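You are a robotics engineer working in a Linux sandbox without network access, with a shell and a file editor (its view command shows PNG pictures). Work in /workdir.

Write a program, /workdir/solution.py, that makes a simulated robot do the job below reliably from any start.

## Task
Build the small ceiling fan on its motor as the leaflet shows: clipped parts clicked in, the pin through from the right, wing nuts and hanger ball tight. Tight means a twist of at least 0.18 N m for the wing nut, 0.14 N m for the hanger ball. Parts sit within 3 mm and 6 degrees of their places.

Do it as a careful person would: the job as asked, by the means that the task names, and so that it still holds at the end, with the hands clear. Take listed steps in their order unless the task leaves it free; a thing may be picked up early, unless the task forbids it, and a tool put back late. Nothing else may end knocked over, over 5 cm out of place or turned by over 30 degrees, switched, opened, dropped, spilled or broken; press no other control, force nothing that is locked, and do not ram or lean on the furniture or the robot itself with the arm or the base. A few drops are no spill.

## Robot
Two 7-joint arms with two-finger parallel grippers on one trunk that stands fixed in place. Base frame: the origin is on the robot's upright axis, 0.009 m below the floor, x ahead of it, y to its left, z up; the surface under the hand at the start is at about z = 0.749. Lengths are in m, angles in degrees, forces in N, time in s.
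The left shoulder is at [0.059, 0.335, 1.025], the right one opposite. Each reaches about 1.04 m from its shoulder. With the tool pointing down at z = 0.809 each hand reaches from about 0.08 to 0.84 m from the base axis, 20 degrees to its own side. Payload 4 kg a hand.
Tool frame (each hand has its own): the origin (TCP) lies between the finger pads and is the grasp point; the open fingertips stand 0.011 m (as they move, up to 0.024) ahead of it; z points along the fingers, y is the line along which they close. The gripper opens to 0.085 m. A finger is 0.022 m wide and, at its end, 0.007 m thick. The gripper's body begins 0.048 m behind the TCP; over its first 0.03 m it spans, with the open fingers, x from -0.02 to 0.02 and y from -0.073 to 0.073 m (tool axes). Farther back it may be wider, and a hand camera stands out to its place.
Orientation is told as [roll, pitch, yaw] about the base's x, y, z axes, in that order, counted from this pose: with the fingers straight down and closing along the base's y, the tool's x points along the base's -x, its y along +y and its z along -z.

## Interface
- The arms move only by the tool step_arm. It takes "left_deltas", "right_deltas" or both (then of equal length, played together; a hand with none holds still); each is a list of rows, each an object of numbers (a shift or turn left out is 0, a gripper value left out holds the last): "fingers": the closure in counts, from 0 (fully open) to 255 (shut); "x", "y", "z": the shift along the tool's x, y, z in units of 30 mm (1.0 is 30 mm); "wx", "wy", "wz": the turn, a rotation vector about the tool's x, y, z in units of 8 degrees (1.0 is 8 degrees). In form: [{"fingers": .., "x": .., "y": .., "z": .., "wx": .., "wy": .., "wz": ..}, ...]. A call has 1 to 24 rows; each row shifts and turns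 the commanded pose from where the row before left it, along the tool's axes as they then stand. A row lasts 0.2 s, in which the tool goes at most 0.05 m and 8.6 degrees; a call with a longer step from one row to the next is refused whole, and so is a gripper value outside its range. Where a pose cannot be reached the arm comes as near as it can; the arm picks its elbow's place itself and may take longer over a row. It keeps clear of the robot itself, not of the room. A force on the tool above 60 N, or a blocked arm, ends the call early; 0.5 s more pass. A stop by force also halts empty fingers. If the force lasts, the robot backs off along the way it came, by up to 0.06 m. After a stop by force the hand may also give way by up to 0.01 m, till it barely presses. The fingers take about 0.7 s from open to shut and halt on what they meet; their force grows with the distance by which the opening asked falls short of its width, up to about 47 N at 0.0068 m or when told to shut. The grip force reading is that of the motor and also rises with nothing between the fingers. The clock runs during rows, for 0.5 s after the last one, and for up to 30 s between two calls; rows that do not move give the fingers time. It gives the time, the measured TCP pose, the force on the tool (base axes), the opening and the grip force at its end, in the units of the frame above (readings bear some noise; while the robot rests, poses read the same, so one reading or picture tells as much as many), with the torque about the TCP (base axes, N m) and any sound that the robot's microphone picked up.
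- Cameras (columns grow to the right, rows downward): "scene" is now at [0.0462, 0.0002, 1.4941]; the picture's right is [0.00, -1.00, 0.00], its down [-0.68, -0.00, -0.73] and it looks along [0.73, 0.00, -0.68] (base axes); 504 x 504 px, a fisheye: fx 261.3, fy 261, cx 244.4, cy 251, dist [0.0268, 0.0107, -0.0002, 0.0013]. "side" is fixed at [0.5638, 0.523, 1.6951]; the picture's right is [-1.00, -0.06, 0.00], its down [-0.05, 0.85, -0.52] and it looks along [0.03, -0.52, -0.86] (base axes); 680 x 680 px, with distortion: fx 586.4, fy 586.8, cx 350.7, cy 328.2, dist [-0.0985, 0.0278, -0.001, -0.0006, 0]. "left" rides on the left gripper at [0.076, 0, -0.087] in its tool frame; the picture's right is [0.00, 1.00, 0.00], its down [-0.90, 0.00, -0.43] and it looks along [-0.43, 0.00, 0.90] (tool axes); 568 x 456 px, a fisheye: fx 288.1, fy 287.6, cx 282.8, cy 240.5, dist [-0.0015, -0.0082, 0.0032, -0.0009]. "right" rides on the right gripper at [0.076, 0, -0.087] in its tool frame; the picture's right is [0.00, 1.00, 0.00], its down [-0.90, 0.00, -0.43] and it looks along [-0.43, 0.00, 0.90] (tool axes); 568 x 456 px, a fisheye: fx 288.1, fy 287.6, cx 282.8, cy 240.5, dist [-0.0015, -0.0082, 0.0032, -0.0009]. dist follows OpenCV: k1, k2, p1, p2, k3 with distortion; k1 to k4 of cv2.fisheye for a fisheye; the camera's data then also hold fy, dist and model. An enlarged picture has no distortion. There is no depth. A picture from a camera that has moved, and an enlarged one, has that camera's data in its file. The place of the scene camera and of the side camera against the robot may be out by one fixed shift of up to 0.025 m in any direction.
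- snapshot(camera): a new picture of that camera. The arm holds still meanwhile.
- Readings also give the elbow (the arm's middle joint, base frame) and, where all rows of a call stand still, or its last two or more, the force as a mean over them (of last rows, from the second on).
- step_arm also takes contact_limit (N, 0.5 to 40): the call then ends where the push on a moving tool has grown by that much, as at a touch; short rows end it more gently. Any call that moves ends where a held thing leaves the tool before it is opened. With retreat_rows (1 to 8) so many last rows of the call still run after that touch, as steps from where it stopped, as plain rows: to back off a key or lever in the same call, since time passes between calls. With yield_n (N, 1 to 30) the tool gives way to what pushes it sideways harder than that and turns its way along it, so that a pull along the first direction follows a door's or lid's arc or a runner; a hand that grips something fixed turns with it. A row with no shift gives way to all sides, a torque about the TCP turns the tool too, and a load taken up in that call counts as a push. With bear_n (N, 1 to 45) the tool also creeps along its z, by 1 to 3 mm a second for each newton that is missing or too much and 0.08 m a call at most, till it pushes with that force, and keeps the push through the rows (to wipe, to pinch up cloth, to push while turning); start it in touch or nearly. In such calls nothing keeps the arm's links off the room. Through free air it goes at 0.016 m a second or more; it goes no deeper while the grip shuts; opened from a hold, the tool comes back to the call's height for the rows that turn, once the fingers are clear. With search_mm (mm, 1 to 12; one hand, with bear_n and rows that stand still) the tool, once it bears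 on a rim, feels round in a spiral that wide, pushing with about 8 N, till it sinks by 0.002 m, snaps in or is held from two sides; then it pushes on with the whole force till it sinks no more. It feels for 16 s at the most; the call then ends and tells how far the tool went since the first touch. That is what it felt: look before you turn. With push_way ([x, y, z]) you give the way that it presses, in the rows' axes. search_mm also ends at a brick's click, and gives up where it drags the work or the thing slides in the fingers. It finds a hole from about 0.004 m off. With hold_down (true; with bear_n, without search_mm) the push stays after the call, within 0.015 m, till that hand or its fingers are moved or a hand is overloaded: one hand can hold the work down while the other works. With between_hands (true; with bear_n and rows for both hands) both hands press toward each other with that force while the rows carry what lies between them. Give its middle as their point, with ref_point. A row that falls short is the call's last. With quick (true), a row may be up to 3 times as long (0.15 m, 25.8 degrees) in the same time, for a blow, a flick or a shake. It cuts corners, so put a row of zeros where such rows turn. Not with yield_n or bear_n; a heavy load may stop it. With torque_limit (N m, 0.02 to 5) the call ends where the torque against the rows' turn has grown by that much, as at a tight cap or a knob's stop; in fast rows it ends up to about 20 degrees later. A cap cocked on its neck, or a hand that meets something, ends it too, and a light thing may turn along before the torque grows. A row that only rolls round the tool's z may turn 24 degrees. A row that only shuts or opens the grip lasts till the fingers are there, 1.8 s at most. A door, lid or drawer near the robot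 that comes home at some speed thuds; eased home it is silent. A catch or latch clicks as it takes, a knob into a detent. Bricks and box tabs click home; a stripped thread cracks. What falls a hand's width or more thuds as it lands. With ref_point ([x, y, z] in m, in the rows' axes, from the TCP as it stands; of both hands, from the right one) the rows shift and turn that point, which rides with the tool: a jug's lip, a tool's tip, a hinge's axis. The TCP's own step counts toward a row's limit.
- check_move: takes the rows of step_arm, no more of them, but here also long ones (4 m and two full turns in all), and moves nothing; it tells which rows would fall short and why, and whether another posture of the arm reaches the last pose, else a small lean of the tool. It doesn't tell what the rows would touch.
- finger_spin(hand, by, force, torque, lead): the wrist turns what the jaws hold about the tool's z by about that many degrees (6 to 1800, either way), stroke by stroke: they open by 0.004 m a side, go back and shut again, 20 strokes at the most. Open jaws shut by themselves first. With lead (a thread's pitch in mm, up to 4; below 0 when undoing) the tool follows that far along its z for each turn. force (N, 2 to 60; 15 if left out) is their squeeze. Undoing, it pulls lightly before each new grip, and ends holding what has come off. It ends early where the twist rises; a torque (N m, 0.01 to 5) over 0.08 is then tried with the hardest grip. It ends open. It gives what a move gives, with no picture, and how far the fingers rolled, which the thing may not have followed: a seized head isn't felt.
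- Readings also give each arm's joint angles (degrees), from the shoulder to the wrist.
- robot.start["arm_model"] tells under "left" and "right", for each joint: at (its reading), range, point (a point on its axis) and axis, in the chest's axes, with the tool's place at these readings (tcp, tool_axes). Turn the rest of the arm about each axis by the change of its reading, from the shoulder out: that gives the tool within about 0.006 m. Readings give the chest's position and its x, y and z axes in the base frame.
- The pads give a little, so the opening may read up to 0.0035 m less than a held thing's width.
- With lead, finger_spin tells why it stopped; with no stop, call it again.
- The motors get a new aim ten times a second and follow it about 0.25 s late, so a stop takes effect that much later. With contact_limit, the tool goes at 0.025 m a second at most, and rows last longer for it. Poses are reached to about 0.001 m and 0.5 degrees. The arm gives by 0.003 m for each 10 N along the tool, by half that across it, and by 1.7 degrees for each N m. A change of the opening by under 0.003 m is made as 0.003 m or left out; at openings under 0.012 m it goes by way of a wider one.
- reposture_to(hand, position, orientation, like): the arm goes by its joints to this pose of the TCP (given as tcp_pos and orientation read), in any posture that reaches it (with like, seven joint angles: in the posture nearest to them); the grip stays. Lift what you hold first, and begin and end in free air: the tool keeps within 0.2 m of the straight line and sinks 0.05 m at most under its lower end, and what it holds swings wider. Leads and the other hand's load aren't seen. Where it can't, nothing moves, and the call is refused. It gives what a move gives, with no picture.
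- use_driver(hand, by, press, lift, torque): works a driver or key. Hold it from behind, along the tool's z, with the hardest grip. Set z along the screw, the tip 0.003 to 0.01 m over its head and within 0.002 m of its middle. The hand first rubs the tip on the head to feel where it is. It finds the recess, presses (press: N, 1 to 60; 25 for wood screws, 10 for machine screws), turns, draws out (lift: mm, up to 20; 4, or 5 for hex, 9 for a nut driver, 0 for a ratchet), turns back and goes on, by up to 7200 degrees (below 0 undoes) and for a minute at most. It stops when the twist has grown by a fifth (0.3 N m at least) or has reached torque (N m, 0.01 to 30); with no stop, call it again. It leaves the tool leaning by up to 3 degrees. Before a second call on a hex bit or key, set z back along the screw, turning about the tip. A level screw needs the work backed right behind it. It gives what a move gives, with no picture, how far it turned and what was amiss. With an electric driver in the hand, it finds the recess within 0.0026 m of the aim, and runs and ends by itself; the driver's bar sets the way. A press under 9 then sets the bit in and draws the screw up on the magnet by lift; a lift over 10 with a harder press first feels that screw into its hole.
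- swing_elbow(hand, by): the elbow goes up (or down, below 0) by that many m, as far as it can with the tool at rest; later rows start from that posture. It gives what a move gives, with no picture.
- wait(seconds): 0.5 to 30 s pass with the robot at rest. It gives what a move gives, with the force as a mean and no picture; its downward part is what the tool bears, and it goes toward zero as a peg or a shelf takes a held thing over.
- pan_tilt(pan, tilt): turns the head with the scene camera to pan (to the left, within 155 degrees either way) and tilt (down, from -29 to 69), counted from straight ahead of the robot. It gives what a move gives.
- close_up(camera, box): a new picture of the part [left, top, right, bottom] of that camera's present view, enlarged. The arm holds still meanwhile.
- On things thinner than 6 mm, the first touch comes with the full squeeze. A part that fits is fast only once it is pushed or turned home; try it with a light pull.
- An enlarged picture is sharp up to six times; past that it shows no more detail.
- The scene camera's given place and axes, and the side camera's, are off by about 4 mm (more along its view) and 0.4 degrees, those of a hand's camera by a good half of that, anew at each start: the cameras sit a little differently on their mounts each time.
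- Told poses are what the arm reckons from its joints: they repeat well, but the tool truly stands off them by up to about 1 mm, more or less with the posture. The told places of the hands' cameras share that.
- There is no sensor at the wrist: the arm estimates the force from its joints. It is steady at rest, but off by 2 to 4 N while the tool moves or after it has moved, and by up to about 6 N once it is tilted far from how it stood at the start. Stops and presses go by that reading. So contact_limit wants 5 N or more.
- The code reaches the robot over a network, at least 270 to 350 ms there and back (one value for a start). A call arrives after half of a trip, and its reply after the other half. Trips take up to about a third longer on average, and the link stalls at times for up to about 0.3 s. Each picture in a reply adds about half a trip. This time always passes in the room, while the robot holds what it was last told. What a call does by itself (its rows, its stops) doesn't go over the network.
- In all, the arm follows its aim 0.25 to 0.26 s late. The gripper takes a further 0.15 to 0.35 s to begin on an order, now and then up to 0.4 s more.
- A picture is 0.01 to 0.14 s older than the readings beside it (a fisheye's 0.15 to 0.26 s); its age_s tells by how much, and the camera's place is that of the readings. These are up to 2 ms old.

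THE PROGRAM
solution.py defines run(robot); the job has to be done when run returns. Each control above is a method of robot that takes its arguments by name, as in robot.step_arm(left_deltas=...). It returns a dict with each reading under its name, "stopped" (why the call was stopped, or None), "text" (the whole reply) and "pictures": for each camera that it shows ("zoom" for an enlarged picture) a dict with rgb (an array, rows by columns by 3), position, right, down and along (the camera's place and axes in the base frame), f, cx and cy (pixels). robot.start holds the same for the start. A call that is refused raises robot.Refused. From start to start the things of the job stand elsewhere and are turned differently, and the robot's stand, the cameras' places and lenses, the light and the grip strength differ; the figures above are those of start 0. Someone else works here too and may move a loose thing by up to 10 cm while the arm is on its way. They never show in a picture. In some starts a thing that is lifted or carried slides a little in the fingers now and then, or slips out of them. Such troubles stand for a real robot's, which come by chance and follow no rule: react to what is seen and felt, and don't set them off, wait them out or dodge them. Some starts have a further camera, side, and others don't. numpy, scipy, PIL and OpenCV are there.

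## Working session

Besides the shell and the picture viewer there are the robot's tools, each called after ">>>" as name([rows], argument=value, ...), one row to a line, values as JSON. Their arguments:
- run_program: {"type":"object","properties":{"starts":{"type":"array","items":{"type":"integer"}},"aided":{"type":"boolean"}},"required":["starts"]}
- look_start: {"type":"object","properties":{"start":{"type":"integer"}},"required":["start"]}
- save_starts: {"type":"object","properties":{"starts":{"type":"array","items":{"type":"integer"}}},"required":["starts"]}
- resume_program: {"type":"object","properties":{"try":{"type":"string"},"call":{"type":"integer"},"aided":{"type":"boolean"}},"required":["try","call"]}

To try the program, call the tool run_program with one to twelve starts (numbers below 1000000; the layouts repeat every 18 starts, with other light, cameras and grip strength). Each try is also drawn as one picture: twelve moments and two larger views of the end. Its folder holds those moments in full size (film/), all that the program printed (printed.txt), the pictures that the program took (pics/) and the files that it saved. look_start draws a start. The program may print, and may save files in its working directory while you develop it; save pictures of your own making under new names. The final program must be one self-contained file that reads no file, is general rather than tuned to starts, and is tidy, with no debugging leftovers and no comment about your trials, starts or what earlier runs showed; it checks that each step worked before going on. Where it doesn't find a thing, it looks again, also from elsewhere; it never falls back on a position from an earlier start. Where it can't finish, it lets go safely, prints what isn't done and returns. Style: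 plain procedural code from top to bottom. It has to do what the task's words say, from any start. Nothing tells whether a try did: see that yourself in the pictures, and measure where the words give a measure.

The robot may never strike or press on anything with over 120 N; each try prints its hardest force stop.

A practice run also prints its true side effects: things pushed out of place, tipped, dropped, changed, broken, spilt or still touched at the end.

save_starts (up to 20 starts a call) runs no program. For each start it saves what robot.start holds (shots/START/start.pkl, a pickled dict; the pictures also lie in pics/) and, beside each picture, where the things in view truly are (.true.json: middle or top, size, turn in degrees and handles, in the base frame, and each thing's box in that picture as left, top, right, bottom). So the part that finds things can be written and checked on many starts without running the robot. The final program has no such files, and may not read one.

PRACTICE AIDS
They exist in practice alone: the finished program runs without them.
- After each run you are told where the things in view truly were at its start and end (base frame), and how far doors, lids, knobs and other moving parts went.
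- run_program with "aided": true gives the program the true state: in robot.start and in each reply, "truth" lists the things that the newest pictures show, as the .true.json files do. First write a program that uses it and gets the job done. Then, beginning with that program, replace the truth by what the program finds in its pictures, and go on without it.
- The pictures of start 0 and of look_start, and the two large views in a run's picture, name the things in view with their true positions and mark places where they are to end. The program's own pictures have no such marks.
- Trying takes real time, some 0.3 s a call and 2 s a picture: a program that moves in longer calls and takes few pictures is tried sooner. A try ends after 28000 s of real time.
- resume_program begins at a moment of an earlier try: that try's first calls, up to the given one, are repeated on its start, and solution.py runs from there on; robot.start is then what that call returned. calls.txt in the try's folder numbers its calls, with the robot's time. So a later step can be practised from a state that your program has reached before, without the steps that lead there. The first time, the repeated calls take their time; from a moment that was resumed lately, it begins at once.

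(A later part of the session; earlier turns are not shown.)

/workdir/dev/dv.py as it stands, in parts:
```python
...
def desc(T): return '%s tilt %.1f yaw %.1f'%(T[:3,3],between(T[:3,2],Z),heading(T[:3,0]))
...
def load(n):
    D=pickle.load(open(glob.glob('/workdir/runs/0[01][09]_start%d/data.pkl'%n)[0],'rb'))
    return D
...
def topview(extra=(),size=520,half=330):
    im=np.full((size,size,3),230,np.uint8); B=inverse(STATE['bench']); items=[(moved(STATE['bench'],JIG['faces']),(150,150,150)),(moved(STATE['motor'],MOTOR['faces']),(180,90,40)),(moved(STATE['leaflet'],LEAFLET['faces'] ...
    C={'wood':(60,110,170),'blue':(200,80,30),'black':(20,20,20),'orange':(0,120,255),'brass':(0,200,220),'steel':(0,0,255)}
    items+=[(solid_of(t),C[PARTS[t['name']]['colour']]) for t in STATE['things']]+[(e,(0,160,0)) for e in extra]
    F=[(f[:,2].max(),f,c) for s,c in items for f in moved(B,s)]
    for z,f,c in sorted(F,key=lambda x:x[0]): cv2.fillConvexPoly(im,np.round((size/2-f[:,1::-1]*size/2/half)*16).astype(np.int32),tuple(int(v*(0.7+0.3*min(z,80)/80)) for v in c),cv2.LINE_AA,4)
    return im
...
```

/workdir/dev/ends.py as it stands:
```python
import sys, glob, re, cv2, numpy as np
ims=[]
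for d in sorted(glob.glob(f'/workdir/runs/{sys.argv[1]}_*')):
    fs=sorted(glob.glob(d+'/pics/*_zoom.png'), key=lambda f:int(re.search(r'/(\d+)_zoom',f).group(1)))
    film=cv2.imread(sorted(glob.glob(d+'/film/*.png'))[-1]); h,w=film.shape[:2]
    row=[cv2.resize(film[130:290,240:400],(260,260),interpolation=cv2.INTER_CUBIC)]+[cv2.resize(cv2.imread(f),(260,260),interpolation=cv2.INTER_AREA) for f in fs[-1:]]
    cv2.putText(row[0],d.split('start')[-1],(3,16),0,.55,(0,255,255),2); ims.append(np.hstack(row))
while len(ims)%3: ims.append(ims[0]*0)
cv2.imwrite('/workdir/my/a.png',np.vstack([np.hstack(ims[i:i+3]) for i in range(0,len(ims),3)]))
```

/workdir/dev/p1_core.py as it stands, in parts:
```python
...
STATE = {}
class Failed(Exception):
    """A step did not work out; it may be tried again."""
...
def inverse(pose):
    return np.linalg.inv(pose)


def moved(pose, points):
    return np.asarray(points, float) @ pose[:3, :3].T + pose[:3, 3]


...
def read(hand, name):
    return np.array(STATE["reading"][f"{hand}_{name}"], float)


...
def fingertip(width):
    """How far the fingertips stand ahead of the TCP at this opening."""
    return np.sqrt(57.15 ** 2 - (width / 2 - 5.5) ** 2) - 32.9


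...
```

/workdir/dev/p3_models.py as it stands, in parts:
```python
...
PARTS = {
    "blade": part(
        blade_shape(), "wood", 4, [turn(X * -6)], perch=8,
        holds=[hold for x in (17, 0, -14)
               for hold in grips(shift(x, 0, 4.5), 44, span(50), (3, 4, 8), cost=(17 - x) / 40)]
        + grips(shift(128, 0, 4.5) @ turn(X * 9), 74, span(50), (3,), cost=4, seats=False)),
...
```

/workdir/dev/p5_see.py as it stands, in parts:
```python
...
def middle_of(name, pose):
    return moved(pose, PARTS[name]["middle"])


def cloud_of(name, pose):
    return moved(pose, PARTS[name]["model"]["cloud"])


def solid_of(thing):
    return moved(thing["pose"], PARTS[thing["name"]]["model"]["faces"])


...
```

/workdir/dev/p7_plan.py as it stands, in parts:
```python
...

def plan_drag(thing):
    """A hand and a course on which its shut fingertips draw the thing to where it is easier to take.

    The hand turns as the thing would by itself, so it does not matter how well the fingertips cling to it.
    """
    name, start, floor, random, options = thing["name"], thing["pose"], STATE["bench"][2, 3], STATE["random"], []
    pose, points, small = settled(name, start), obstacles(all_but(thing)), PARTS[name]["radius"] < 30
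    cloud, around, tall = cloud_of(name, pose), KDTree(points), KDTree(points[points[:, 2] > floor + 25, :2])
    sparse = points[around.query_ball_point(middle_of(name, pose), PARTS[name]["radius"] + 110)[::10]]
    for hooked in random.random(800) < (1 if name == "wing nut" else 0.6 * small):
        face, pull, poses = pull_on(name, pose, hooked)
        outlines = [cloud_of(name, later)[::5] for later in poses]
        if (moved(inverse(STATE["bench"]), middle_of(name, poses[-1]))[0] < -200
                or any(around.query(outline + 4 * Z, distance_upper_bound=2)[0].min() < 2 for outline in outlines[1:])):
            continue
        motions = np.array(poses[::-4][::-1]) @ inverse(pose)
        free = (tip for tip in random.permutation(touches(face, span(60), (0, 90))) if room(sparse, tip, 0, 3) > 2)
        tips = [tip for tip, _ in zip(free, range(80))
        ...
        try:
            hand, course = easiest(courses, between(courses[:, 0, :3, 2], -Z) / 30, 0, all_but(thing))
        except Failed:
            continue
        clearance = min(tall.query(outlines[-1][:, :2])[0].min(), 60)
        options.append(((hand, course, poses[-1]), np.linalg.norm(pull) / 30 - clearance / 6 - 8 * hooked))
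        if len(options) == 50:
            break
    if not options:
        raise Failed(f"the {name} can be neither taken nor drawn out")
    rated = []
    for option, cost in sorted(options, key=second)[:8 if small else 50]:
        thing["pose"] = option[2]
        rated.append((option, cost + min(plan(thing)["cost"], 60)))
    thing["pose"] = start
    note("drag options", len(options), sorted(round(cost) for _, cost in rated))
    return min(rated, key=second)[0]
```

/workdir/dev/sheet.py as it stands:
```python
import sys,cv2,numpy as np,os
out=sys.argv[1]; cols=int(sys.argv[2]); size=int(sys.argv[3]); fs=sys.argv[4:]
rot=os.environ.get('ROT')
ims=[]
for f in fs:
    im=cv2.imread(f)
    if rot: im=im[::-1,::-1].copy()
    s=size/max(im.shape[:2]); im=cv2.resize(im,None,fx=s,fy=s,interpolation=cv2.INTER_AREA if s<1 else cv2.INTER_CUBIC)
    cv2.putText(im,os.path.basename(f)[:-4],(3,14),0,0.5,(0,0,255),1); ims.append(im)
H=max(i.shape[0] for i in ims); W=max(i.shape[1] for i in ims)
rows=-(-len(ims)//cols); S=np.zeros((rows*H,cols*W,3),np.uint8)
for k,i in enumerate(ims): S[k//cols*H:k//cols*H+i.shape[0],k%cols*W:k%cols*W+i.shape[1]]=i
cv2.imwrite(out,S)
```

```bash
cd /workdir/dev && python3 - <<'E'
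s=open('p7_plan.py').read()
old_head='''def plan_drag(thing):
    """A hand and a course on which its shut fingertips draw the thing to where it is easier to take.

    The hand turns as the thing would by itself, so it does not matter how well the fingertips cling to it.
    """
'''
new_head='''def plan_drag(thing, graze=0):
    """A hand and a course on which its shut fingertips draw the thing to where it is easier to take.

    The hand turns as the thing would by itself, so it does not matter how well the fingertips cling to it.
    Where there is no free way, the thing may slide along what it lies on or against, up to graze from it.
    """
'''
assert old_head in s; s=s.replace(old_head,new_head)
old='''    cloud, around, tall = cloud_of(name, pose), KDTree(points), KDTree(points[points[:, 2] > floor + 25, :2])
    sparse = points[around.query_ball_point(middle_of(name, pose), PARTS[name]["radius"] + 110)[::10]]
'''
new='''    cloud, tall = cloud_of(name, pose), KDTree(points[points[:, 2] > floor + 25, :2])
    around = KDTree(points[KDTree(cloud).query(points, distance_upper_bound=graze)[0] >= graze])
    sparse = points[KDTree(points).query_ball_point(middle_of(name, pose), PARTS[name]["radius"] + 110)[::10]]
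'''
assert old in s; s=s.replace(old,new)
old='''    if not options:
        raise Failed(f"the {name} can be neither'''
new='''    if not options and graze < 8:
        return plan_drag(thing, graze + 4)
    if not options:
        raise Failed(f"the {name} can be neither'''
assert old in s; s=s.replace(old,new)
open('p7_plan.py','w').write(s)
E
cat > t_far2.py <<'E'
from dv import *
import dv
S,a,b=pickle.load(open('/workdir/my/far.pkl','rb')); STATE.update(S); ims=[]
_pd=dv.plan_drag
def pd(t,g=0): print(' graze',g); return _pd(t,g)
dv.plan_drag=pd; dv.note=lambda *x: print(*x) if x[0]!='plan' else None
k=int(sys.argv[1]); STATE['random']=np.random.default_rng(k); t=[a,b,b,b][k]
t0=time.time()
try:
    h,c,e=pd(t); print(h,desc(e),middle_of('blade',e),moved(c[3],Z*fingertip(0)),moved(c[-1],Z*fingertip(0)),'%.0fs'%(time.time()-t0))
    STATE['things'].append(t); im=topview([solid_of(t|{'pose':e})],520,480)
    P=moved(inverse(STATE['bench']),np.array([moved(q,Z*fingertip(0)) for q in c[3:]])); cv2.polylines(im,[np.round(260-P[:,1::-1]*260/480).astype(np.int32)],False,(0,0,255),2); cv2.imwrite('/workdir/my/f%d.png'%k,im)
except Failed as f: print(f)
E
nproc; for k in 0 1 2 3; do python3 t_far2.py $k > /tmp/o$k 2>&1 & done; wait; cat /tmp/o?; cd .. && python3 dev/sheet.py my/b.png 2 520 my/f[0-3].png
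```

```text
2
 graze 0
drag options 50 [-5, -4, -4, -4, -4, -3, -3, 0, 0, 6, 7, 7, 7, 7, 9, 11, 51, 51, 51, 51, 51, 51, 51, 51, 51, 51, 51, 51, 52, 52, 52, 52, 52, 52, 52, 53, 53, 53, 54, 54, 54, 54, 54, 55, 55, 55, 55, 56, 57, 57]
left [829.19 273.04 749.9 ] tilt 0.1 yaw 48.7 [874.81 324.87 752.4 ] [844.55 378.72 762.61] [910.91 392.32 762.61] 26s
 graze 0
 graze 4
drag options 19 [-5, -5, -5, -5, -5, -5, -4, -4, -4, -4, -4, -4, -3, -3, -3, -2, -1, 0, 0]
left [813.22 284.82 739.28] tilt 4.3 yaw 49.8 [857.66 337.25 746.35] [831.22 274.91 748.71] [841.77 311.42 748.71] 15s
 graze 0
 graze 4
drag options 27 [-5, -5, -5, -5, -5, -5, -5, -4, -4, -4, -4, -4, -4, -4, -3, -3, -3, -3, -2, -1, 1, 1, 2, 51, 51, 51, 51]
left [816.39 279.75 739.28] tilt 4.3 yaw 50.9 [859.77 333.06 746.35] [825.24 259.32 749.74] [836.4  292.26 749.74] 16s
 graze 0
 graze 4
drag options 20 [-5, -5, -5, -5, -5, -5, -5, -5, -4, -4, -4, -4, -3, -3, -3, -2, -2, -1, 51, 52]
left [820.68 280.81 739.28] tilt 4.3 yaw 45.5 [868.94 329.75 746.35] [842.57 310.98 754.2 ] [870.41 337.73 754.2 ] 13s
```

View /workdir/my/b.png

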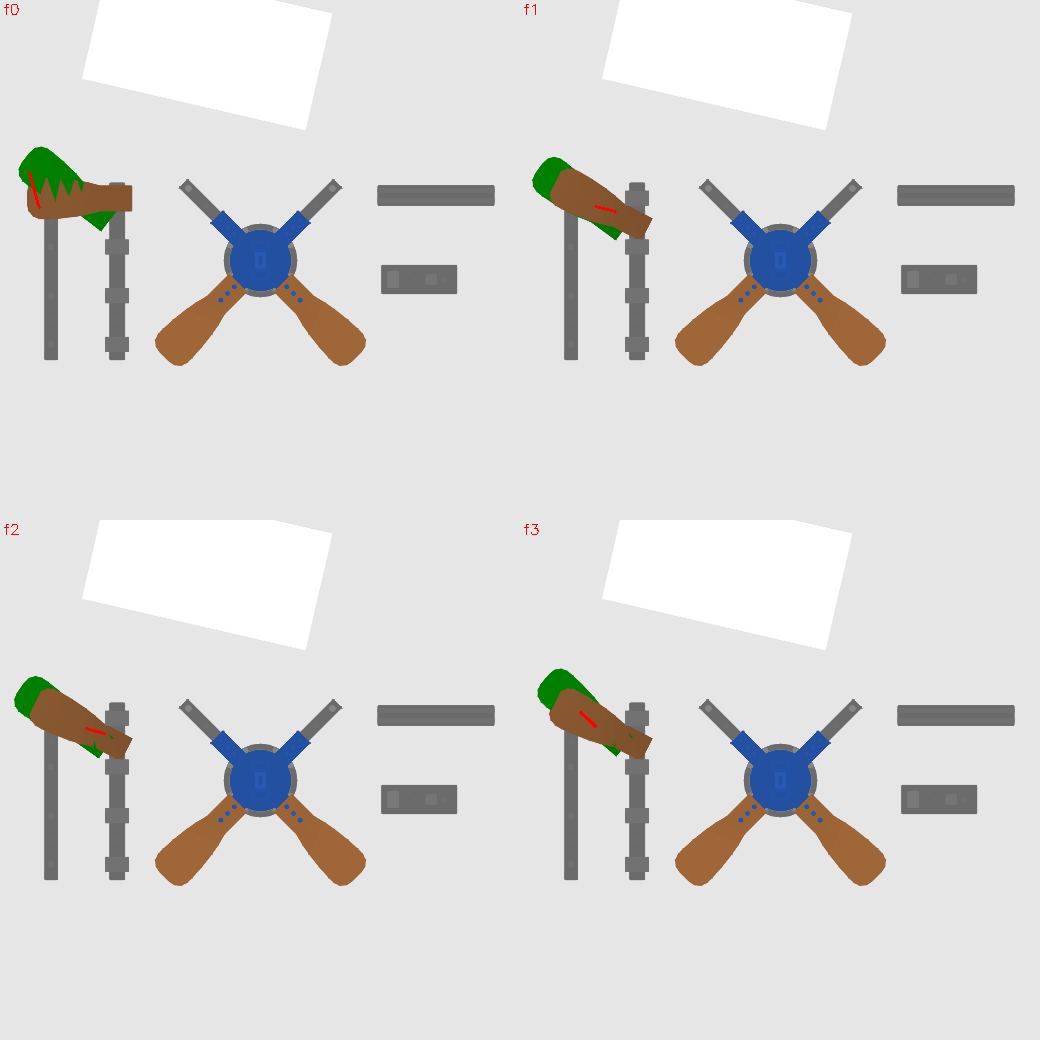

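```bash
cd /workdir && python3 dev/final.py && diff bak/074/solution.py solution.py; mkdir -p bak/075 bak/075src && cp solution.py bak/075/ && cp dev/p[0-9]*.py bak/075src/; for d in runs/074_*; do echo $d $(stat -c %y $d/solution.py | cut -c12-19) $(ls -tr --time-style=+%T -l $d/pics | sed -n '2p;$p' | awk '{print $6}') $(stat -c %y $d/film.png | cut -c12-19); done
```

```text
unused globals []
long [] lines 2116
1608c1608
< def plan_drag(thing):
---
> def plan_drag(thing, graze=0):
1611a1612
>     Where there is no free way, the thing may slide along what it lies on or against, up to graze from it.
1615,1616c1616,1618
<     cloud, around, tall = cloud_of(name, pose), KDTree(points), KDTree(points[points[:, 2] > floor + 25, :2])
<     sparse = points[around.query_ball_point(middle_of(name, pose), PARTS[name]["radius"] + 110)[::10]]
---
>     cloud, tall = cloud_of(name, pose), KDTree(points[points[:, 2] > floor + 25, :2])
>     around = KDTree(points[KDTree(cloud).query(points, distance_upper_bound=graze)[0] >= graze])
>     sparse = points[KDTree(points).query_ball_point(middle_of(name, pose), PARTS[name]["radius"] + 110)[::10]]
1638a1641,1642
>     if not options and graze < 8:
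>         return plan_drag(thing, graze + 4)
runs/074_start148215 08:37:17 00:00:00 00:00:00 00:00:00
runs/074_start217354 08:37:54 00:00:00 00:00:00 00:00:00
runs/074_start362888 08:37:17 00:00:00 00:00:00 00:00:00
runs/074_start46744 08:37:56 00:00:00 00:00:00 00:00:00
runs/074_start571235 08:37:38 00:00:00 00:00:00 00:00:00
runs/074_start650017 08:37:38 00:00:00 00:00:00 00:00:00
runs/074_start688459 08:37:17 00:00:00 00:00:00 00:00:00
runs/074_start733582 08:37:35 00:00:00 00:00:00 00:00:00
runs/074_start819609 08:37:37 00:00:00 00:00:00 00:00:00
runs/074_start905114 08:37:18 00:00:00 00:00:00 00:00:00
```

>>> run_program(starts=[733582,46738,905116,362891,571244,819603,275418,640932,158353,937002,702611], aided=false)

```text
start 733582: the program ran to its end; ended at 3474 s after 1940 calls; force stops 0; side effects: none; picture: runs/076_start733582/film.png
truly, at the start (base frame, m): small blade middle [0.587, 0.322, 0.752], turned 86.0 degrees; blade clamp middle [0.822, -0.27, 0.751], turned -4.0 degrees; small blade middle [0.677, 0.316, 0.752], turned 86.0 degrees; blade clamp middle [0.816, -0.332, 0.751], turned 5.0 degrees; small blade middle [0.767, 0.309, 0.752], turned 86.0 degrees; blade clamp middle [0.814, -0.386, 0.751], turned -11.0 degrees; small blade middle [0.857, 0.303, 0.752], turned 86.0 degrees; blade clamp middle [0.81, -0.437, 0.751], turned -4.0 degrees; short downrod middle [0.667, -0.264, 0.802], turned -94.0 degrees; clevis pin middle [0.546, -0.176, 0.74], turned -66.0 degrees; yoke cover middle [0.555, -0.289, 0.762], turned -95.0 degrees; ceiling canopy middle [0.558, -0.528, 0.751], turned -8.0 degrees; wing nut middle [0.722, -0.277, 0.741], turned 73.0 degrees; wing nut middle [0.863, -0.222, 0.743], turned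 -15.0 degrees; wing nut middle [0.717, -0.418, 0.743], turned -17.0 degrees; wing nut middle [0.645, -0.543, 0.741], turned -28.0 degrees
truly, at the end (base frame, m): small blade middle [0.837, 0.078, 0.789], turned 39.0 degrees; blade clamp middle [0.654, -0.078, 0.795], turned 40.0 degrees; small blade middle [0.82, -0.139, 0.789], turned -49.0 degrees; blade clamp middle [0.784, 0.035, 0.795], turned 40.0 degrees; small blade middle [0.618, 0.097, 0.789], turned 130.0 degrees; blade clamp middle [0.663, 0.044, 0.795], turned -50.0 degrees; small blade middle [0.602, -0.124, 0.789], turned -139.0 degrees; blade clamp middle [0.776, -0.086, 0.795], turned -49.0 degrees; short downrod middle [0.719, -0.022, 0.849], turned -94.0 degrees; clevis pin middle [0.719, -0.022, 0.806], turned -94.0 degrees; yoke cover middle [0.719, -0.022, 0.815], turned -19.0 degrees; ceiling canopy middle [0.719, -0.022, 0.86], turned 164.0 degrees; wing nut middle [0.775, -0.086, 0.807], turned 36.0 degrees; wing nut middle [0.654, -0.078, 0.807], turned -152.0 degrees; wing nut middle [0.662, 0.043, 0.807], turned -33.0 degrees; wing nut middle [0.784, 0.035, 0.807], turned 101.0 degrees
Setback: the blade had to be drawn out first.
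Setback: the wing nut is not yet tight.
Setback: the pin has slipped out.
Setback: no hand gets there.
Setback: no hand gets there.
Setback: no hand gets there.
Setback: no hand gets there.
Setback: no hand gets there.
Setback: no hand gets there.
Setback: no hand gets there.
Setback: no hand gets there.
Setback: no hand gets there.
Setback: no hand gets there.
Setback: no hand gets there.
Setback: no hand gets there.
Setback: no hand gets there.
Setback: no hand gets there.
Not done: hanger ball.

start 46738: the program ran to its end; ended at 3478 s after 1922 calls; force stops 0; side effects: none; picture: runs/076_start46738/film.png
truly, at the start (base frame, m): small blade middle [0.587, 0.322, 0.758], turned 86.0 degrees; blade clamp middle [0.822, -0.27, 0.757], turned -4.0 degrees; small blade middle [0.677, 0.316, 0.758], turned 86.0 degrees; blade clamp middle [0.816, -0.332, 0.757], turned 5.0 degrees; small blade middle [0.767, 0.309, 0.758], turned 86.0 degrees; blade clamp middle [0.814, -0.386, 0.757], turned -11.0 degrees; small blade middle [0.857, 0.303, 0.758], turned 86.0 degrees; blade clamp middle [0.81, -0.437, 0.757], turned -4.0 degrees; short downrod middle [0.667, -0.264, 0.808], turned -94.0 degrees; clevis pin middle [0.546, -0.176, 0.746], turned -66.0 degrees; yoke cover middle [0.555, -0.289, 0.768], turned -95.0 degrees; ceiling canopy middle [0.558, -0.528, 0.757], turned -8.0 degrees; wing nut middle [0.722, -0.277, 0.747], turned 73.0 degrees; wing nut middle [0.863, -0.222, 0.749], turned -15.0 degrees; wing nut middle [0.717, -0.418, 0.749], turned -17.0 degrees; wing nut middle [0.645, -0.543, 0.747], turned -28.0 degrees
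truly, at the end (base frame, m): small blade middle [0.837, 0.079, 0.795], turned 40.0 degrees; blade clamp middle [0.654, -0.077, 0.801], turned 41.0 degrees; small blade middle [0.82, -0.138, 0.795], turned -49.0 degrees; blade clamp middle [0.784, 0.035, 0.801], turned 40.0 degrees; small blade middle [0.619, 0.097, 0.795], turned 129.0 degrees; blade clamp middle [0.662, 0.043, 0.801], turned -50.0 degrees; small blade middle [0.602, -0.122, 0.795], turned -139.0 degrees; blade clamp middle [0.775, -0.086, 0.801], turned 130.0 degrees; short downrod middle [0.718, -0.021, 0.855], turned -94.0 degrees; clevis pin middle [0.718, -0.022, 0.812], turned -93.0 degrees; yoke cover middle [0.719, -0.022, 0.821], turned -31.0 degrees; ceiling canopy middle [0.718, -0.02, 0.866], turned 117.0 degrees; wing nut middle [0.775, -0.086, 0.813], turned -31.0 degrees; wing nut middle [0.654, -0.078, 0.813], turned -34.0 degrees; wing nut middle [0.662, 0.044, 0.813], turned -121.0 degrees; wing nut middle [0.784, 0.035, 0.813], turned 24.0 degrees
Setback: the blade had to be drawn out first.
Setback: the wing nut is not yet tight.
Setback: the wing nut is not yet tight.
Setback: no hand gets there.
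Setback: no hand gets there.
Setback: no hand gets there.
Setback: no hand gets there.
Setback: no hand gets there.
Setback: no hand gets there.
Setback: no hand gets there.
Setback: no hand gets there.
Setback: no hand gets there.
Setback: no hand gets there.
Setback: no hand gets there.
Setback: no hand gets there.
Setback: no hand gets there.
Setback: no hand gets there.
Not done: hanger ball.

start 905116: the program ran to its end; ended at 7358 s after 3732 calls; force stops 0; side effects: none; picture: runs/076_start905116/film.png
truly, at the start (base frame, m): small blade middle [0.437, 0.331, 0.756], turned -88.0 degrees; blade clamp middle [0.764, -0.227, 0.764], turned -8.0 degrees; small blade middle [0.569, 0.347, 0.765], turned 91.0 degrees; blade clamp middle [0.769, -0.275, 0.764], turned 5.0 degrees; small blade middle [0.715, 0.191, 0.754], turned 7.0 degrees; blade clamp middle [0.77, -0.342, 0.764], turned -3.0 degrees; small blade middle [0.661, 0.398, 0.765], turned -94.0 degrees; blade clamp middle [0.768, -0.388, 0.764], turned -4.0 degrees; short downrod middle [0.61, -0.231, 0.815], turned -89.0 degrees; clevis pin middle [0.623, -0.28, 0.759], turned 103.0 degrees; yoke cover middle [0.494, -0.22, 0.775], turned 175.0 degrees; ceiling canopy middle [0.493, -0.383, 0.764], turned -52.0 degrees; wing nut middle [0.644, -0.179, 0.756], turned 17.0 degrees; wing nut middle [0.693, -0.239, 0.756], turned 37.0 degrees; wing nut middle [0.705, -0.367, 0.754], turned 138.0 degrees; wing nut middle [0.749, -0.445, 0.754], turned -52.0 degrees
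truly, at the end (base frame, m): small blade middle [0.75, 0.123, 0.802], turned 44.0 degrees; blade clamp middle [0.702, -0.046, 0.808], turned -45.0 degrees; small blade middle [0.531, 0.124, 0.802], turned 134.0 degrees; blade clamp middle [0.58, -0.047, 0.808], turned 45.0 degrees; small blade middle [0.531, -0.096, 0.802], turned -135.0 degrees; blade clamp middle [0.579, 0.075, 0.808], turned 134.0 degrees; small blade middle [0.751, -0.095, 0.802], turned -45.0 degrees; blade clamp middle [0.701, 0.076, 0.808], turned 44.0 degrees; short downrod middle [0.64, 0.014, 0.862], turned 89.0 degrees; clevis pin middle [0.64, 0.013, 0.819], turned -90.0 degrees; yoke cover middle [0.64, 0.014, 0.828], turned -163.0 degrees; ceiling canopy middle [0.64, 0.014, 0.873], turned 132.0 degrees; wing nut middle [0.58, -0.047, 0.82], turned -52.0 degrees; wing nut middle [0.702, -0.046, 0.82], turned -178.0 degrees; wing nut middle [0.579, 0.074, 0.82], turned 155.0 degrees; wing nut middle [0.7, 0.076, 0.82], turned 100.0 degrees
Setback: no terminal block is to be seen.
Setback: the terminal block has moved.
Setback: the terminal block is not where it was.
Setback: no terminal block is to be seen.
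Setback: no terminal block is to be seen.
Setback: no terminal block is to be seen.
Setback: no terminal block is to be seen.
Setback: no terminal block is to be seen.
Setback: no terminal block is to be seen.
Setback: the yoke cover has slipped out.
The fan is built.

start 362891: the program ran to its end; ended at 3402 s after 1744 calls; force stops 0; side effects: none; picture: runs/076_start362891/film.png
truly, at the start (base frame, m): small blade middle [0.533, 0.272, 0.766], turned 88.0 degrees; blade clamp middle [0.79, -0.313, 0.764], turned 2.0 degrees; small blade middle [0.556, 0.125, 0.752], turned -1.0 degrees; blade clamp middle [0.782, -0.37, 0.764], turned -4.0 degrees; small blade middle [0.713, 0.265, 0.766], turned 88.0 degrees; blade clamp middle [0.785, -0.436, 0.764], turned -2.0 degrees; small blade middle [0.849, 0.182, 0.753], turned 73.0 degrees; blade clamp middle [0.782, -0.48, 0.764], turned -2.0 degrees; short downrod middle [0.632, -0.311, 0.816], turned -92.0 degrees; clevis pin middle [0.609, -0.378, 0.76], turned -77.0 degrees; yoke cover middle [0.538, -0.278, 0.775], turned 169.0 degrees; ceiling canopy middle [0.883, -0.5, 0.764], turned -11.0 degrees; wing nut middle [0.766, -0.235, 0.754], turned -163.0 degrees; wing nut middle [0.698, -0.325, 0.754], turned 127.0 degrees; wing nut middle [0.722, -0.443, 0.754], turned 127.0 degrees; wing nut middle [0.662, -0.491, 0.754], turned 172.0 degrees
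truly, at the end (base frame, m): small blade middle [0.792, 0.035, 0.803], turned 41.0 degrees; blade clamp middle [0.734, -0.131, 0.808], turned -48.0 degrees; small blade middle [0.573, 0.048, 0.803], turned 131.0 degrees; blade clamp middle [0.613, -0.125, 0.808], turned 42.0 degrees; small blade middle [0.561, -0.172, 0.803], turned -138.0 degrees; blade clamp middle [0.618, -0.004, 0.808], turned 131.0 degrees; small blade middle [0.781, -0.182, 0.803], turned -48.0 degrees; blade clamp middle [0.74, -0.01, 0.808], turned 41.0 degrees; short downrod middle [0.676, -0.068, 0.863], turned -93.0 degrees; clevis pin middle [0.676, -0.069, 0.819], turned -93.0 degrees; yoke cover middle [0.676, -0.068, 0.828], turned -133.0 degrees; ceiling canopy middle [0.676, -0.067, 0.873], turned 76.0 degrees; wing nut middle [0.74, -0.01, 0.82], turned 103.0 degrees; wing nut middle [0.734, -0.131, 0.82], turned 32.0 degrees; wing nut middle [0.613, -0.126, 0.82], turned 80.0 degrees; wing nut middle [0.618, -0.004, 0.82], turned 129.0 degrees
Setback: the blade had to be drawn out first.
Setback: the blade has slipped out.
Setback: the wing nut is not yet tight.
Setback: the downrod has slipped out.
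The fan is built.

start 571244: the program ran to its end; ended at 3064 s after 1662 calls; force stops 0; side effects: none; picture: runs/076_start571244/film.png
truly, at the start (base frame, m): small blade middle [0.493, 0.35, 0.755], turned 79.0 degrees; blade clamp middle [0.763, -0.286, 0.766], turned 0.0 degrees; small blade middle [0.62, 0.294, 0.768], turned 86.0 degrees; blade clamp middle [0.763, -0.347, 0.766], turned -4.0 degrees; small blade middle [0.663, 0.11, 0.754], turned 175.0 degrees; blade clamp middle [0.757, -0.412, 0.766], turned -12.0 degrees; small blade middle [0.811, 0.25, 0.762], turned -173.0 degrees; blade clamp middle [0.755, -0.458, 0.766], turned -4.0 degrees; short downrod middle [0.611, -0.285, 0.818], turned -94.0 degrees; clevis pin middle [0.491, -0.269, 0.756], turned 12.0 degrees; yoke cover middle [0.461, -0.169, 0.777], turned -33.0 degrees; ceiling canopy middle [0.486, -0.485, 0.766], turned 13.0 degrees; wing nut middle [0.753, -0.231, 0.756], turned 32.0 degrees; wing nut middle [0.663, -0.304, 0.756], turned 158.0 degrees; wing nut middle [0.691, -0.365, 0.756], turned -70.0 degrees; wing nut middle [0.654, -0.485, 0.756], turned -93.0 degrees
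truly, at the end (base frame, m): small blade middle [0.781, 0.056, 0.805], turned 39.0 degrees; blade clamp middle [0.597, -0.099, 0.81], turned 40.0 degrees; small blade middle [0.763, -0.161, 0.805], turned -50.0 degrees; blade clamp middle [0.719, -0.109, 0.81], turned -50.0 degrees; small blade middle [0.563, 0.076, 0.805], turned 129.0 degrees; blade clamp middle [0.607, 0.022, 0.81], turned -50.0 degrees; small blade middle [0.544, -0.143, 0.805], turned -141.0 degrees; blade clamp middle [0.728, 0.012, 0.81], turned 40.0 degrees; short downrod middle [0.663, -0.044, 0.865], turned 84.0 degrees; clevis pin middle [0.663, -0.044, 0.821], turned -94.0 degrees; yoke cover middle [0.663, -0.043, 0.83], turned -151.0 degrees; ceiling canopy middle [0.663, -0.043, 0.875], turned -127.0 degrees; wing nut middle [0.719, -0.109, 0.822], turned -20.0 degrees; wing nut middle [0.597, -0.099, 0.822], turned 98.0 degrees; wing nut middle [0.728, 0.013, 0.822], turned -11.0 degrees; wing nut middle [0.607, 0.022, 0.822], turned 37.0 degrees
Setback: the wing nut has slipped out.
The fan is built.

start 819603: the program ran to its end; ended at 3682 s after 1915 calls; force stops 0; side effects: none; picture: runs/076_start819603/film.png
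truly, at the start (base frame, m): small blade middle [0.545, 0.268, 0.767], turned 87.0 degrees; blade clamp middle [0.79, -0.31, 0.765], turned -5.0 degrees; small blade middle [0.635, 0.263, 0.767], turned 87.0 degrees; blade clamp middle [0.785, -0.378, 0.765], turned -4.0 degrees; small blade middle [0.725, 0.258, 0.767], turned 87.0 degrees; blade clamp middle [0.779, -0.429, 0.765], turned 5.0 degrees; small blade middle [0.84, -0.067, 0.753], turned -93.0 degrees; blade clamp middle [0.776, -0.487, 0.765], turned -2.0 degrees; short downrod middle [0.632, -0.317, 0.817], turned -93.0 degrees; clevis pin middle [0.709, -0.328, 0.755], turned 150.0 degrees; yoke cover middle [0.626, -0.23, 0.776], turned -170.0 degrees; ceiling canopy middle [0.576, -0.581, 0.765], turned 118.0 degrees; wing nut middle [0.768, -0.24, 0.755], turned -17.0 degrees; wing nut middle [0.71, -0.37, 0.757], turned -3.0 degrees; wing nut middle [0.702, -0.443, 0.757], turned -7.0 degrees; wing nut middle [0.598, -0.462, 0.757], turned -20.0 degrees
truly, at the end (base frame, m): small blade middle [0.799, 0.027, 0.804], turned 40.0 degrees; blade clamp middle [0.738, -0.138, 0.809], turned -49.0 degrees; small blade middle [0.564, -0.176, 0.804], turned -139.0 degrees; blade clamp middle [0.616, -0.131, 0.809], turned 41.0 degrees; small blade middle [0.58, 0.044, 0.804], turned 130.0 degrees; blade clamp middle [0.624, -0.009, 0.809], turned -49.0 degrees; small blade middle [0.783, -0.191, 0.804], turned -49.0 degrees; blade clamp middle [0.746, -0.017, 0.809], turned 41.0 degrees; short downrod middle [0.681, -0.074, 0.864], turned -96.0 degrees; clevis pin middle [0.681, -0.075, 0.82], turned -93.0 degrees; yoke cover middle [0.681, -0.074, 0.829], turned 29.0 degrees; ceiling canopy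 middle [0.681, -0.074, 0.874], turned -60.0 degrees; wing nut middle [0.737, -0.139, 0.821], turned 12.0 degrees; wing nut middle [0.616, -0.131, 0.821], turned -39.0 degrees; wing nut middle [0.624, -0.009, 0.821], turned 9.0 degrees; wing nut middle [0.746, -0.017, 0.821], turned -138.0 degrees
Setback: the terminal block has slipped out.
Setback: the capacitor has moved.
Setback: the capacitor is not where it was.
Setback: the blade had to be drawn out first.
Setback: the blade had to be drawn out first.
Setback: the blade had to be drawn out first.
Setback: the blade has slipped out.
Setback: the blade has slipped out.
Setback: the wing nut is not yet tight.
The fan is built.

start 275418: the program ran to its end; ended at 3461 s after 1832 calls; force stops 0; side effects: none; picture: runs/076_start275418/film.png
truly, at the start (base frame, m): small blade middle [0.519, 0.289, 0.757], turned 89.0 degrees; blade clamp middle [0.782, -0.291, 0.756], turned -1.0 degrees; small blade middle [0.864, -0.032, 0.744], turned -87.0 degrees; blade clamp middle [0.786, -0.351, 0.756], turned -1.0 degrees; small blade middle [0.661, 0.242, 0.753], turned 126.0 degrees; blade clamp middle [0.784, -0.409, 0.756], turned -4.0 degrees; small blade middle [0.883, 0.294, 0.744], turned -73.0 degrees; blade clamp middle [0.779, -0.459, 0.756], turned -1.0 degrees; short downrod middle [0.627, -0.293, 0.807], turned -91.0 degrees; clevis pin middle [0.657, -0.385, 0.747], turned 37.0 degrees; yoke cover middle [0.509, -0.262, 0.767], turned 13.0 degrees; ceiling canopy middle [0.473, -0.419, 0.756], turned -6.0 degrees; wing nut middle [0.729, -0.211, 0.746], turned 52.0 degrees; wing nut middle [0.707, -0.309, 0.746], turned -94.0 degrees; wing nut middle [0.705, -0.363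, 0.746], turned -72.0 degrees; wing nut middle [0.693, -0.439, 0.746], turned 105.0 degrees
truly, at the end (base frame, m): small blade middle [0.773, -0.161, 0.794], turned -46.0 degrees; blade clamp middle [0.726, -0.112, 0.8], turned -47.0 degrees; small blade middle [0.781, 0.056, 0.794], turned 42.0 degrees; blade clamp middle [0.605, -0.107, 0.8], turned 42.0 degrees; small blade middle [0.562, 0.066, 0.794], turned 132.0 degrees; blade clamp middle [0.608, 0.014, 0.8], turned 132.0 degrees; small blade middle [0.553, -0.153, 0.794], turned -138.0 degrees; blade clamp middle [0.73, 0.01, 0.8], turned 42.0 degrees; short downrod middle [0.667, -0.048, 0.854], turned 87.0 degrees; clevis pin middle [0.667, -0.05, 0.811], turned -92.0 degrees; yoke cover middle [0.667, -0.049, 0.82], turned 39.0 degrees; ceiling canopy middle [0.668, -0.048, 0.865], turned -171.0 degrees; wing nut middle [0.726, -0.111, 0.812], turned -14.0 degrees; wing nut middle [0.604, -0.107, 0.812], turned 94.0 degrees; wing nut middle [0.608, 0.014, 0.812], turned -22.0 degrees; wing nut middle [0.73, 0.01, 0.812], turned 71.0 degrees
Setback: the blade had to be drawn out first.
Setback: the blade had to be drawn out first.
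Setback: the blade had to be drawn out first.
Setback: the blade has slipped out.
Setback: the blade had to be drawn out first.
Setback: the blade is not where it was.
Setback: the blade had to be drawn out first.
Setback: the wing nut is not yet tight.
The fan is built.

start 640932: the program ran to its end; ended at 2893 s after 1566 calls; force stops 0; side effects: none; picture: runs/076_start640932/film.png
truly, at the start (base frame, m): small blade middle [0.508, 0.302, 0.744], turned -73.0 degrees; blade clamp middle [0.774, -0.216, 0.747], turned -4.0 degrees; small blade middle [0.634, 0.371, 0.749], turned 86.0 degrees; blade clamp middle [0.774, -0.29, 0.747], turned -3.0 degrees; small blade middle [0.724, 0.364, 0.749], turned 86.0 degrees; blade clamp middle [0.766, -0.329, 0.747], turned -8.0 degrees; small blade middle [0.909, 0.396, 0.735], turned 145.0 degrees; blade clamp middle [0.761, -0.384, 0.747], turned -4.0 degrees; short downrod middle [0.619, -0.209, 0.799], turned -94.0 degrees; clevis pin middle [0.709, -0.153, 0.737], turned -109.0 degrees; yoke cover middle [0.487, -0.178, 0.758], turned 105.0 degrees; ceiling canopy middle [0.501, -0.322, 0.747], turned 94.0 degrees; wing nut middle [0.87, -0.209, 0.737], turned -171.0 degrees; wing nut middle [0.816, -0.168, 0.739], turned -6.0 degrees; wing nut middle [0.68, -0.353, 0.737], turned -5.0 degrees; wing nut middle [0.804, -0.443, 0.737], turned -97.0 degrees
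truly, at the end (base frame, m): small blade middle [0.792, 0.131, 0.786], turned 39.0 degrees; blade clamp middle [0.729, -0.034, 0.791], turned -50.0 degrees; small blade middle [0.554, -0.066, 0.786], turned -140.0 degrees; blade clamp middle [0.607, -0.022, 0.791], turned 40.0 degrees; small blade middle [0.575, 0.152, 0.786], turned 128.0 degrees; blade clamp middle [0.618, 0.098, 0.791], turned -51.0 degrees; small blade middle [0.773, -0.087, 0.786], turned -50.0 degrees; blade clamp middle [0.739, 0.088, 0.791], turned 39.0 degrees; short downrod middle [0.673, 0.032, 0.846], turned -96.0 degrees; clevis pin middle [0.673, 0.031, 0.802], turned -95.0 degrees; yoke cover middle [0.673, 0.032, 0.811], turned -25.0 degrees; ceiling canopy middle [0.673, 0.033, 0.856], turned 2.0 degrees; wing nut middle [0.607, -0.023, 0.803], turned -111.0 degrees; wing nut middle [0.728, -0.033, 0.803], turned 51.0 degrees; wing nut middle [0.739, 0.088, 0.803], turned 109.0 degrees; wing nut middle [0.618, 0.098, 0.803], turned 75.0 degrees
Setback: the fingers did not get hold of the terminal block.
The fan is built.

start 158353: the program ran to its end; ended at 2838 s after 1517 calls; force stops 0; side effects: none; picture: runs/076_start158353/film.png
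truly, at the start (base frame, m): small blade middle [0.526, 0.257, 0.763], turned 88.0 degrees; blade clamp middle [0.777, -0.328, 0.761], turned -2.0 degrees; small blade middle [0.678, 0.093, 0.749], turned -3.0 degrees; blade clamp middle [0.775, -0.384, 0.761], turned -2.0 degrees; small blade middle [0.706, 0.25, 0.763], turned 88.0 degrees; blade clamp middle [0.769, -0.443, 0.761], turned -1.0 degrees; small blade middle [0.884, 0.221, 0.749], turned 157.0 degrees; blade clamp middle [0.77, -0.496, 0.761], turned -2.0 degrees; short downrod middle [0.622, -0.326, 0.813], turned -92.0 degrees; clevis pin middle [0.65, -0.464, 0.751], turned 86.0 degrees; yoke cover middle [0.501, -0.308, 0.772], turned 11.0 degrees; ceiling canopy middle [0.547, -0.6, 0.761], turned -153.0 degrees; wing nut middle [0.731, -0.274, 0.751], turned 100.0 degrees; wing nut middle [0.665, -0.299, 0.751], turned -133.0 degrees; wing nut middle [0.688, -0.402, 0.753], turned -12.0 degrees; wing nut middle [0.559, -0.493, 0.751], turned 25.0 degrees
truly, at the end (base frame, m): small blade middle [0.783, 0.019, 0.8], turned 40.0 degrees; blade clamp middle [0.725, -0.147, 0.805], turned -48.0 degrees; small blade middle [0.565, 0.033, 0.8], turned 130.0 degrees; blade clamp middle [0.603, -0.141, 0.805], turned 41.0 degrees; small blade middle [0.77, -0.198, 0.8], turned -48.0 degrees; blade clamp middle [0.609, -0.019, 0.805], turned -49.0 degrees; small blade middle [0.551, -0.186, 0.8], turned -139.0 degrees; blade clamp middle [0.731, -0.026, 0.805], turned 41.0 degrees; short downrod middle [0.667, -0.083, 0.86], turned 85.0 degrees; clevis pin middle [0.667, -0.084, 0.816], turned -93.0 degrees; yoke cover middle [0.667, -0.083, 0.825], turned 70.0 degrees; ceiling canopy middle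 [0.667, -0.083, 0.87], turned -85.0 degrees; wing nut middle [0.724, -0.147, 0.817], turned 0.0 degrees; wing nut middle [0.603, -0.141, 0.817], turned 100.0 degrees; wing nut middle [0.609, -0.019, 0.817], turned 4.0 degrees; wing nut middle [0.731, -0.025, 0.817], turned 13.0 degrees
The fan is built.

start 937002: the program ran to its end; ended at 2946 s after 1565 calls; force stops 0; side effects: none; picture: runs/076_start937002/film.png
truly, at the start (base frame, m): small blade middle [0.498, 0.401, 0.757], turned -92.0 degrees; blade clamp middle [0.766, -0.208, 0.764], turned -10.0 degrees; small blade middle [0.717, 0.412, 0.766], turned -81.0 degrees; blade clamp middle [0.762, -0.27, 0.764], turned -4.0 degrees; small blade middle [0.639, 0.198, 0.754], turned 176.0 degrees; blade clamp middle [0.762, -0.323, 0.764], turned -5.0 degrees; small blade middle [0.856, 0.218, 0.756], turned 73.0 degrees; blade clamp middle [0.754, -0.388, 0.764], turned -6.0 degrees; short downrod middle [0.611, -0.207, 0.816], turned -94.0 degrees; clevis pin middle [0.592, -0.165, 0.754], turned -175.0 degrees; yoke cover middle [0.484, -0.19, 0.775], turned -107.0 degrees; ceiling canopy middle [0.474, -0.308, 0.764], turned -91.0 degrees; wing nut middle [0.683, -0.131, 0.754], turned 57.0 degrees; wing nut middle [0.79, -0.154, 0.754], turned 76.0 degrees; wing nut middle [0.683, -0.343, 0.756], turned -33.0 degrees; wing nut middle [0.688, -0.398, 0.754], turned 29.0 degrees
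truly, at the end (base frame, m): small blade middle [0.764, -0.085, 0.803], turned -50.0 degrees; blade clamp middle [0.72, -0.031, 0.808], turned -50.0 degrees; small blade middle [0.546, -0.066, 0.803], turned -139.0 degrees; blade clamp middle [0.599, -0.021, 0.808], turned 40.0 degrees; small blade middle [0.565, 0.153, 0.803], turned 129.0 degrees; blade clamp middle [0.609, 0.1, 0.808], turned -51.0 degrees; small blade middle [0.784, 0.133, 0.803], turned 38.0 degrees; blade clamp middle [0.73, 0.09, 0.808], turned 40.0 degrees; short downrod middle [0.664, 0.034, 0.863], turned -97.0 degrees; clevis pin middle [0.664, 0.033, 0.819], turned -93.0 degrees; yoke cover middle [0.664, 0.034, 0.828], turned -37.0 degrees; ceiling canopy middle [0.664, 0.034, 0.873], turned 143.0 degrees; wing nut middle [0.72, -0.031, 0.82], turned 39.0 degrees; wing nut middle [0.599, -0.021, 0.82], turned 113.0 degrees; wing nut middle [0.609, 0.1, 0.82], turned 92.0 degrees; wing nut middle [0.73, 0.09, 0.82], turned 58.0 degrees
Setback: the blade had to be drawn out first.
Setback: the blade had to be drawn out first.
The fan is built.

start 702611: the program ran to its end; ended at 3013 s after 1612 calls; force stops 0; side effects: none; picture: runs/076_start702611/film.png
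truly, at the start (base frame, m): small blade middle [0.577, 0.32, 0.762], turned 84.0 degrees; blade clamp middle [0.784, -0.283, 0.76], turned -9.0 degrees; small blade middle [0.667, 0.309, 0.762], turned 84.0 degrees; blade clamp middle [0.78, -0.337, 0.76], turned -6.0 degrees; small blade middle [0.823, 0.188, 0.758], turned -2.0 degrees; blade clamp middle [0.773, -0.393, 0.76], turned -6.0 degrees; small blade middle [0.934, 0.282, 0.748], turned -8.0 degrees; blade clamp middle [0.767, -0.449, 0.76], turned -6.0 degrees; short downrod middle [0.631, -0.269, 0.812], turned -96.0 degrees; clevis pin middle [0.612, -0.312, 0.756], turned 135.0 degrees; yoke cover middle [0.491, -0.279, 0.771], turned 134.0 degrees; ceiling canopy middle [0.567, -0.556, 0.76], turned 161.0 degrees; wing nut middle [0.725, -0.217, 0.75], turned -174.0 degrees; wing nut middle [0.719, -0.334, 0.75], turned -43.0 degrees; wing nut middle [0.705, -0.284, 0.75], turned -40.0 degrees; wing nut middle [0.649, -0.415, 0.75], turned 50.0 degrees
truly, at the end (base frame, m): small blade middle [0.571, -0.124, 0.799], turned -143.0 degrees; blade clamp middle [0.747, -0.098, 0.804], turned -52.0 degrees; small blade middle [0.6, 0.094, 0.799], turned 126.0 degrees; blade clamp middle [0.626, -0.083, 0.804], turned 37.0 degrees; small blade middle [0.789, -0.151, 0.799], turned -51.0 degrees; blade clamp middle [0.641, 0.038, 0.804], turned -53.0 degrees; small blade middle [0.816, 0.065, 0.799], turned 37.0 degrees; blade clamp middle [0.762, 0.024, 0.804], turned 38.0 degrees; short downrod middle [0.694, -0.03, 0.859], turned -99.0 degrees; clevis pin middle [0.693, -0.031, 0.815], turned -97.0 degrees; yoke cover middle [0.694, -0.03, 0.824], turned -177.0 degrees; ceiling canopy middle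 [0.693, -0.03, 0.869], turned 24.0 degrees; wing nut middle [0.747, -0.098, 0.816], turned -16.0 degrees; wing nut middle [0.761, 0.023, 0.816], turned 110.0 degrees; wing nut middle [0.626, -0.083, 0.816], turned -77.0 degrees; wing nut middle [0.641, 0.038, 0.816], turned 14.0 degrees
Setback: the fingers did not get hold of the wing nut.
Setback: the wing nut is not where it was.
The fan is built.
```

```bash
cd /workdir && cmp solution.py bak/075/solution.py && python3 dev/ends.py 076; grep -n "^def holds_fast" -A 44 solution.py; grep -n "^def resisted" -A 10 solution.py; grep -v -E "close_up|wait|step_arm" runs/076_start46738/calls.txt | tail -4; grep -v -E "close_up|wait|step_arm" runs/076_start733582/calls.txt | tail -4
```

```text
1950:def holds_fast(hand, centre):
1951-    """Grips the ball anew and turns it on slowly; tells whether it resists."""
1952-    fingers(hand, opening(hand) + 10)
1953-    fingers(hand, 0)
1954-    reply = follow(hand, [about(centre, -Z * angle) @ tool(hand) for angle in range(3, 31, 3)], torque_limit=TIGHT)
1955-    return resisted(reply)
1956-
1957-
1958-def screw_ball(thing):
1959-    """Screws the ball down, a third of a turn with each new grip, till it is tight."""
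1960-    centre, width = thing["pose"][:3, 3], 40
1961-    holds = np.array([shift(*centre) @ hold["pose"] for hold in BALL_GRIPS])
1962-    turns = np.array([about(centre, -Z * angle) for angle in range(0, 161, 8)])
1963-    hand, course = easiest(turns @ holds[:, None], between(holds[:, :3, 2], -Z) / 15, width + 14, all_but(thing))
1964-    stroke = list(course[:16])
1965-    park(other(hand))
1966-    travel(hand, shift(0, 0, 30) @ stroke[0], width=width + 14)
1967-    feel_toward(hand, stroke[0])
1968-    for _ in range(20):
1969-        reach(hand, stroke[0], 0.6)
1970-        fingers(hand, 0)
1971-        reply = follow(hand, stroke[1:], torque_limit=TIGHT)
1972-        tight = resisted(reply) and holds_fast(hand, centre) and holds_fast(hand, centre)
1973-        fingers(hand, width + 14)
1974-        if tight:
1975-            return back_off(hand, Z, 30)
1976-        sweep(hand, stroke[int(gap(tool(hand), stroke[0])[1] / 8)::-1])
1977-    raise Failed("the hanger ball is not yet tight")
1978-
1979-
1980-FASTENINGS = {"terminal block": click_in, "capacitor": click_in, "wing nut": screw_nut, "pin": push_through,
1981-              "hanger ball": screw_ball}
1982-
1983-
1984-def rod_sway():
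1985-    """How far the top of the fitted downrod stands off the motor's axis."""
1986-    rod = next(thing for thing in fitted_things() if thing["name"] == "downrod")
1987-    refit(rod, look_twice(rod), (0.5, 0.5, 0.3, 1, 1, 0.1), 3)
1988-    return (rod["pose"][:3, 2] - Z) * 120
1989-
1990-
1991-def check_clamp(seat):
1992-    """Makes sure that the clamp and the blade under a wing nut's seat are still there; else both count as loose."""
1993-    below, shares = {thing["name"]: thing for thing in fitted_things() if gap(thing["pose"], seat)[0] < 30}, []
1994-    for view in look_twice(below["clamp"]):
1907:def resisted(reply):
1908-    return "torque" in (reply["stopped"] or "")
1909-
1910-
1911-def stays_put(hand):
1912-    """Eases the fork and turns it on again slowly; tells whether the nut resists."""
1913-    step(hand, [{"wz": -2.5}])
1914-    return resisted(step(hand, [{"wz": 0.5}] * 18, torque_limit=TIGHT))
1915-
1916-
1917-def screw_nut(thing):
6 18.3 s pan_tilt
292 544.6 s reposture_to
1516 2812.0 s reposture_to
7 23.6 s pan_tilt
1498 2743.0 s reposture_to
1640 2980.3 s reposture_to
```

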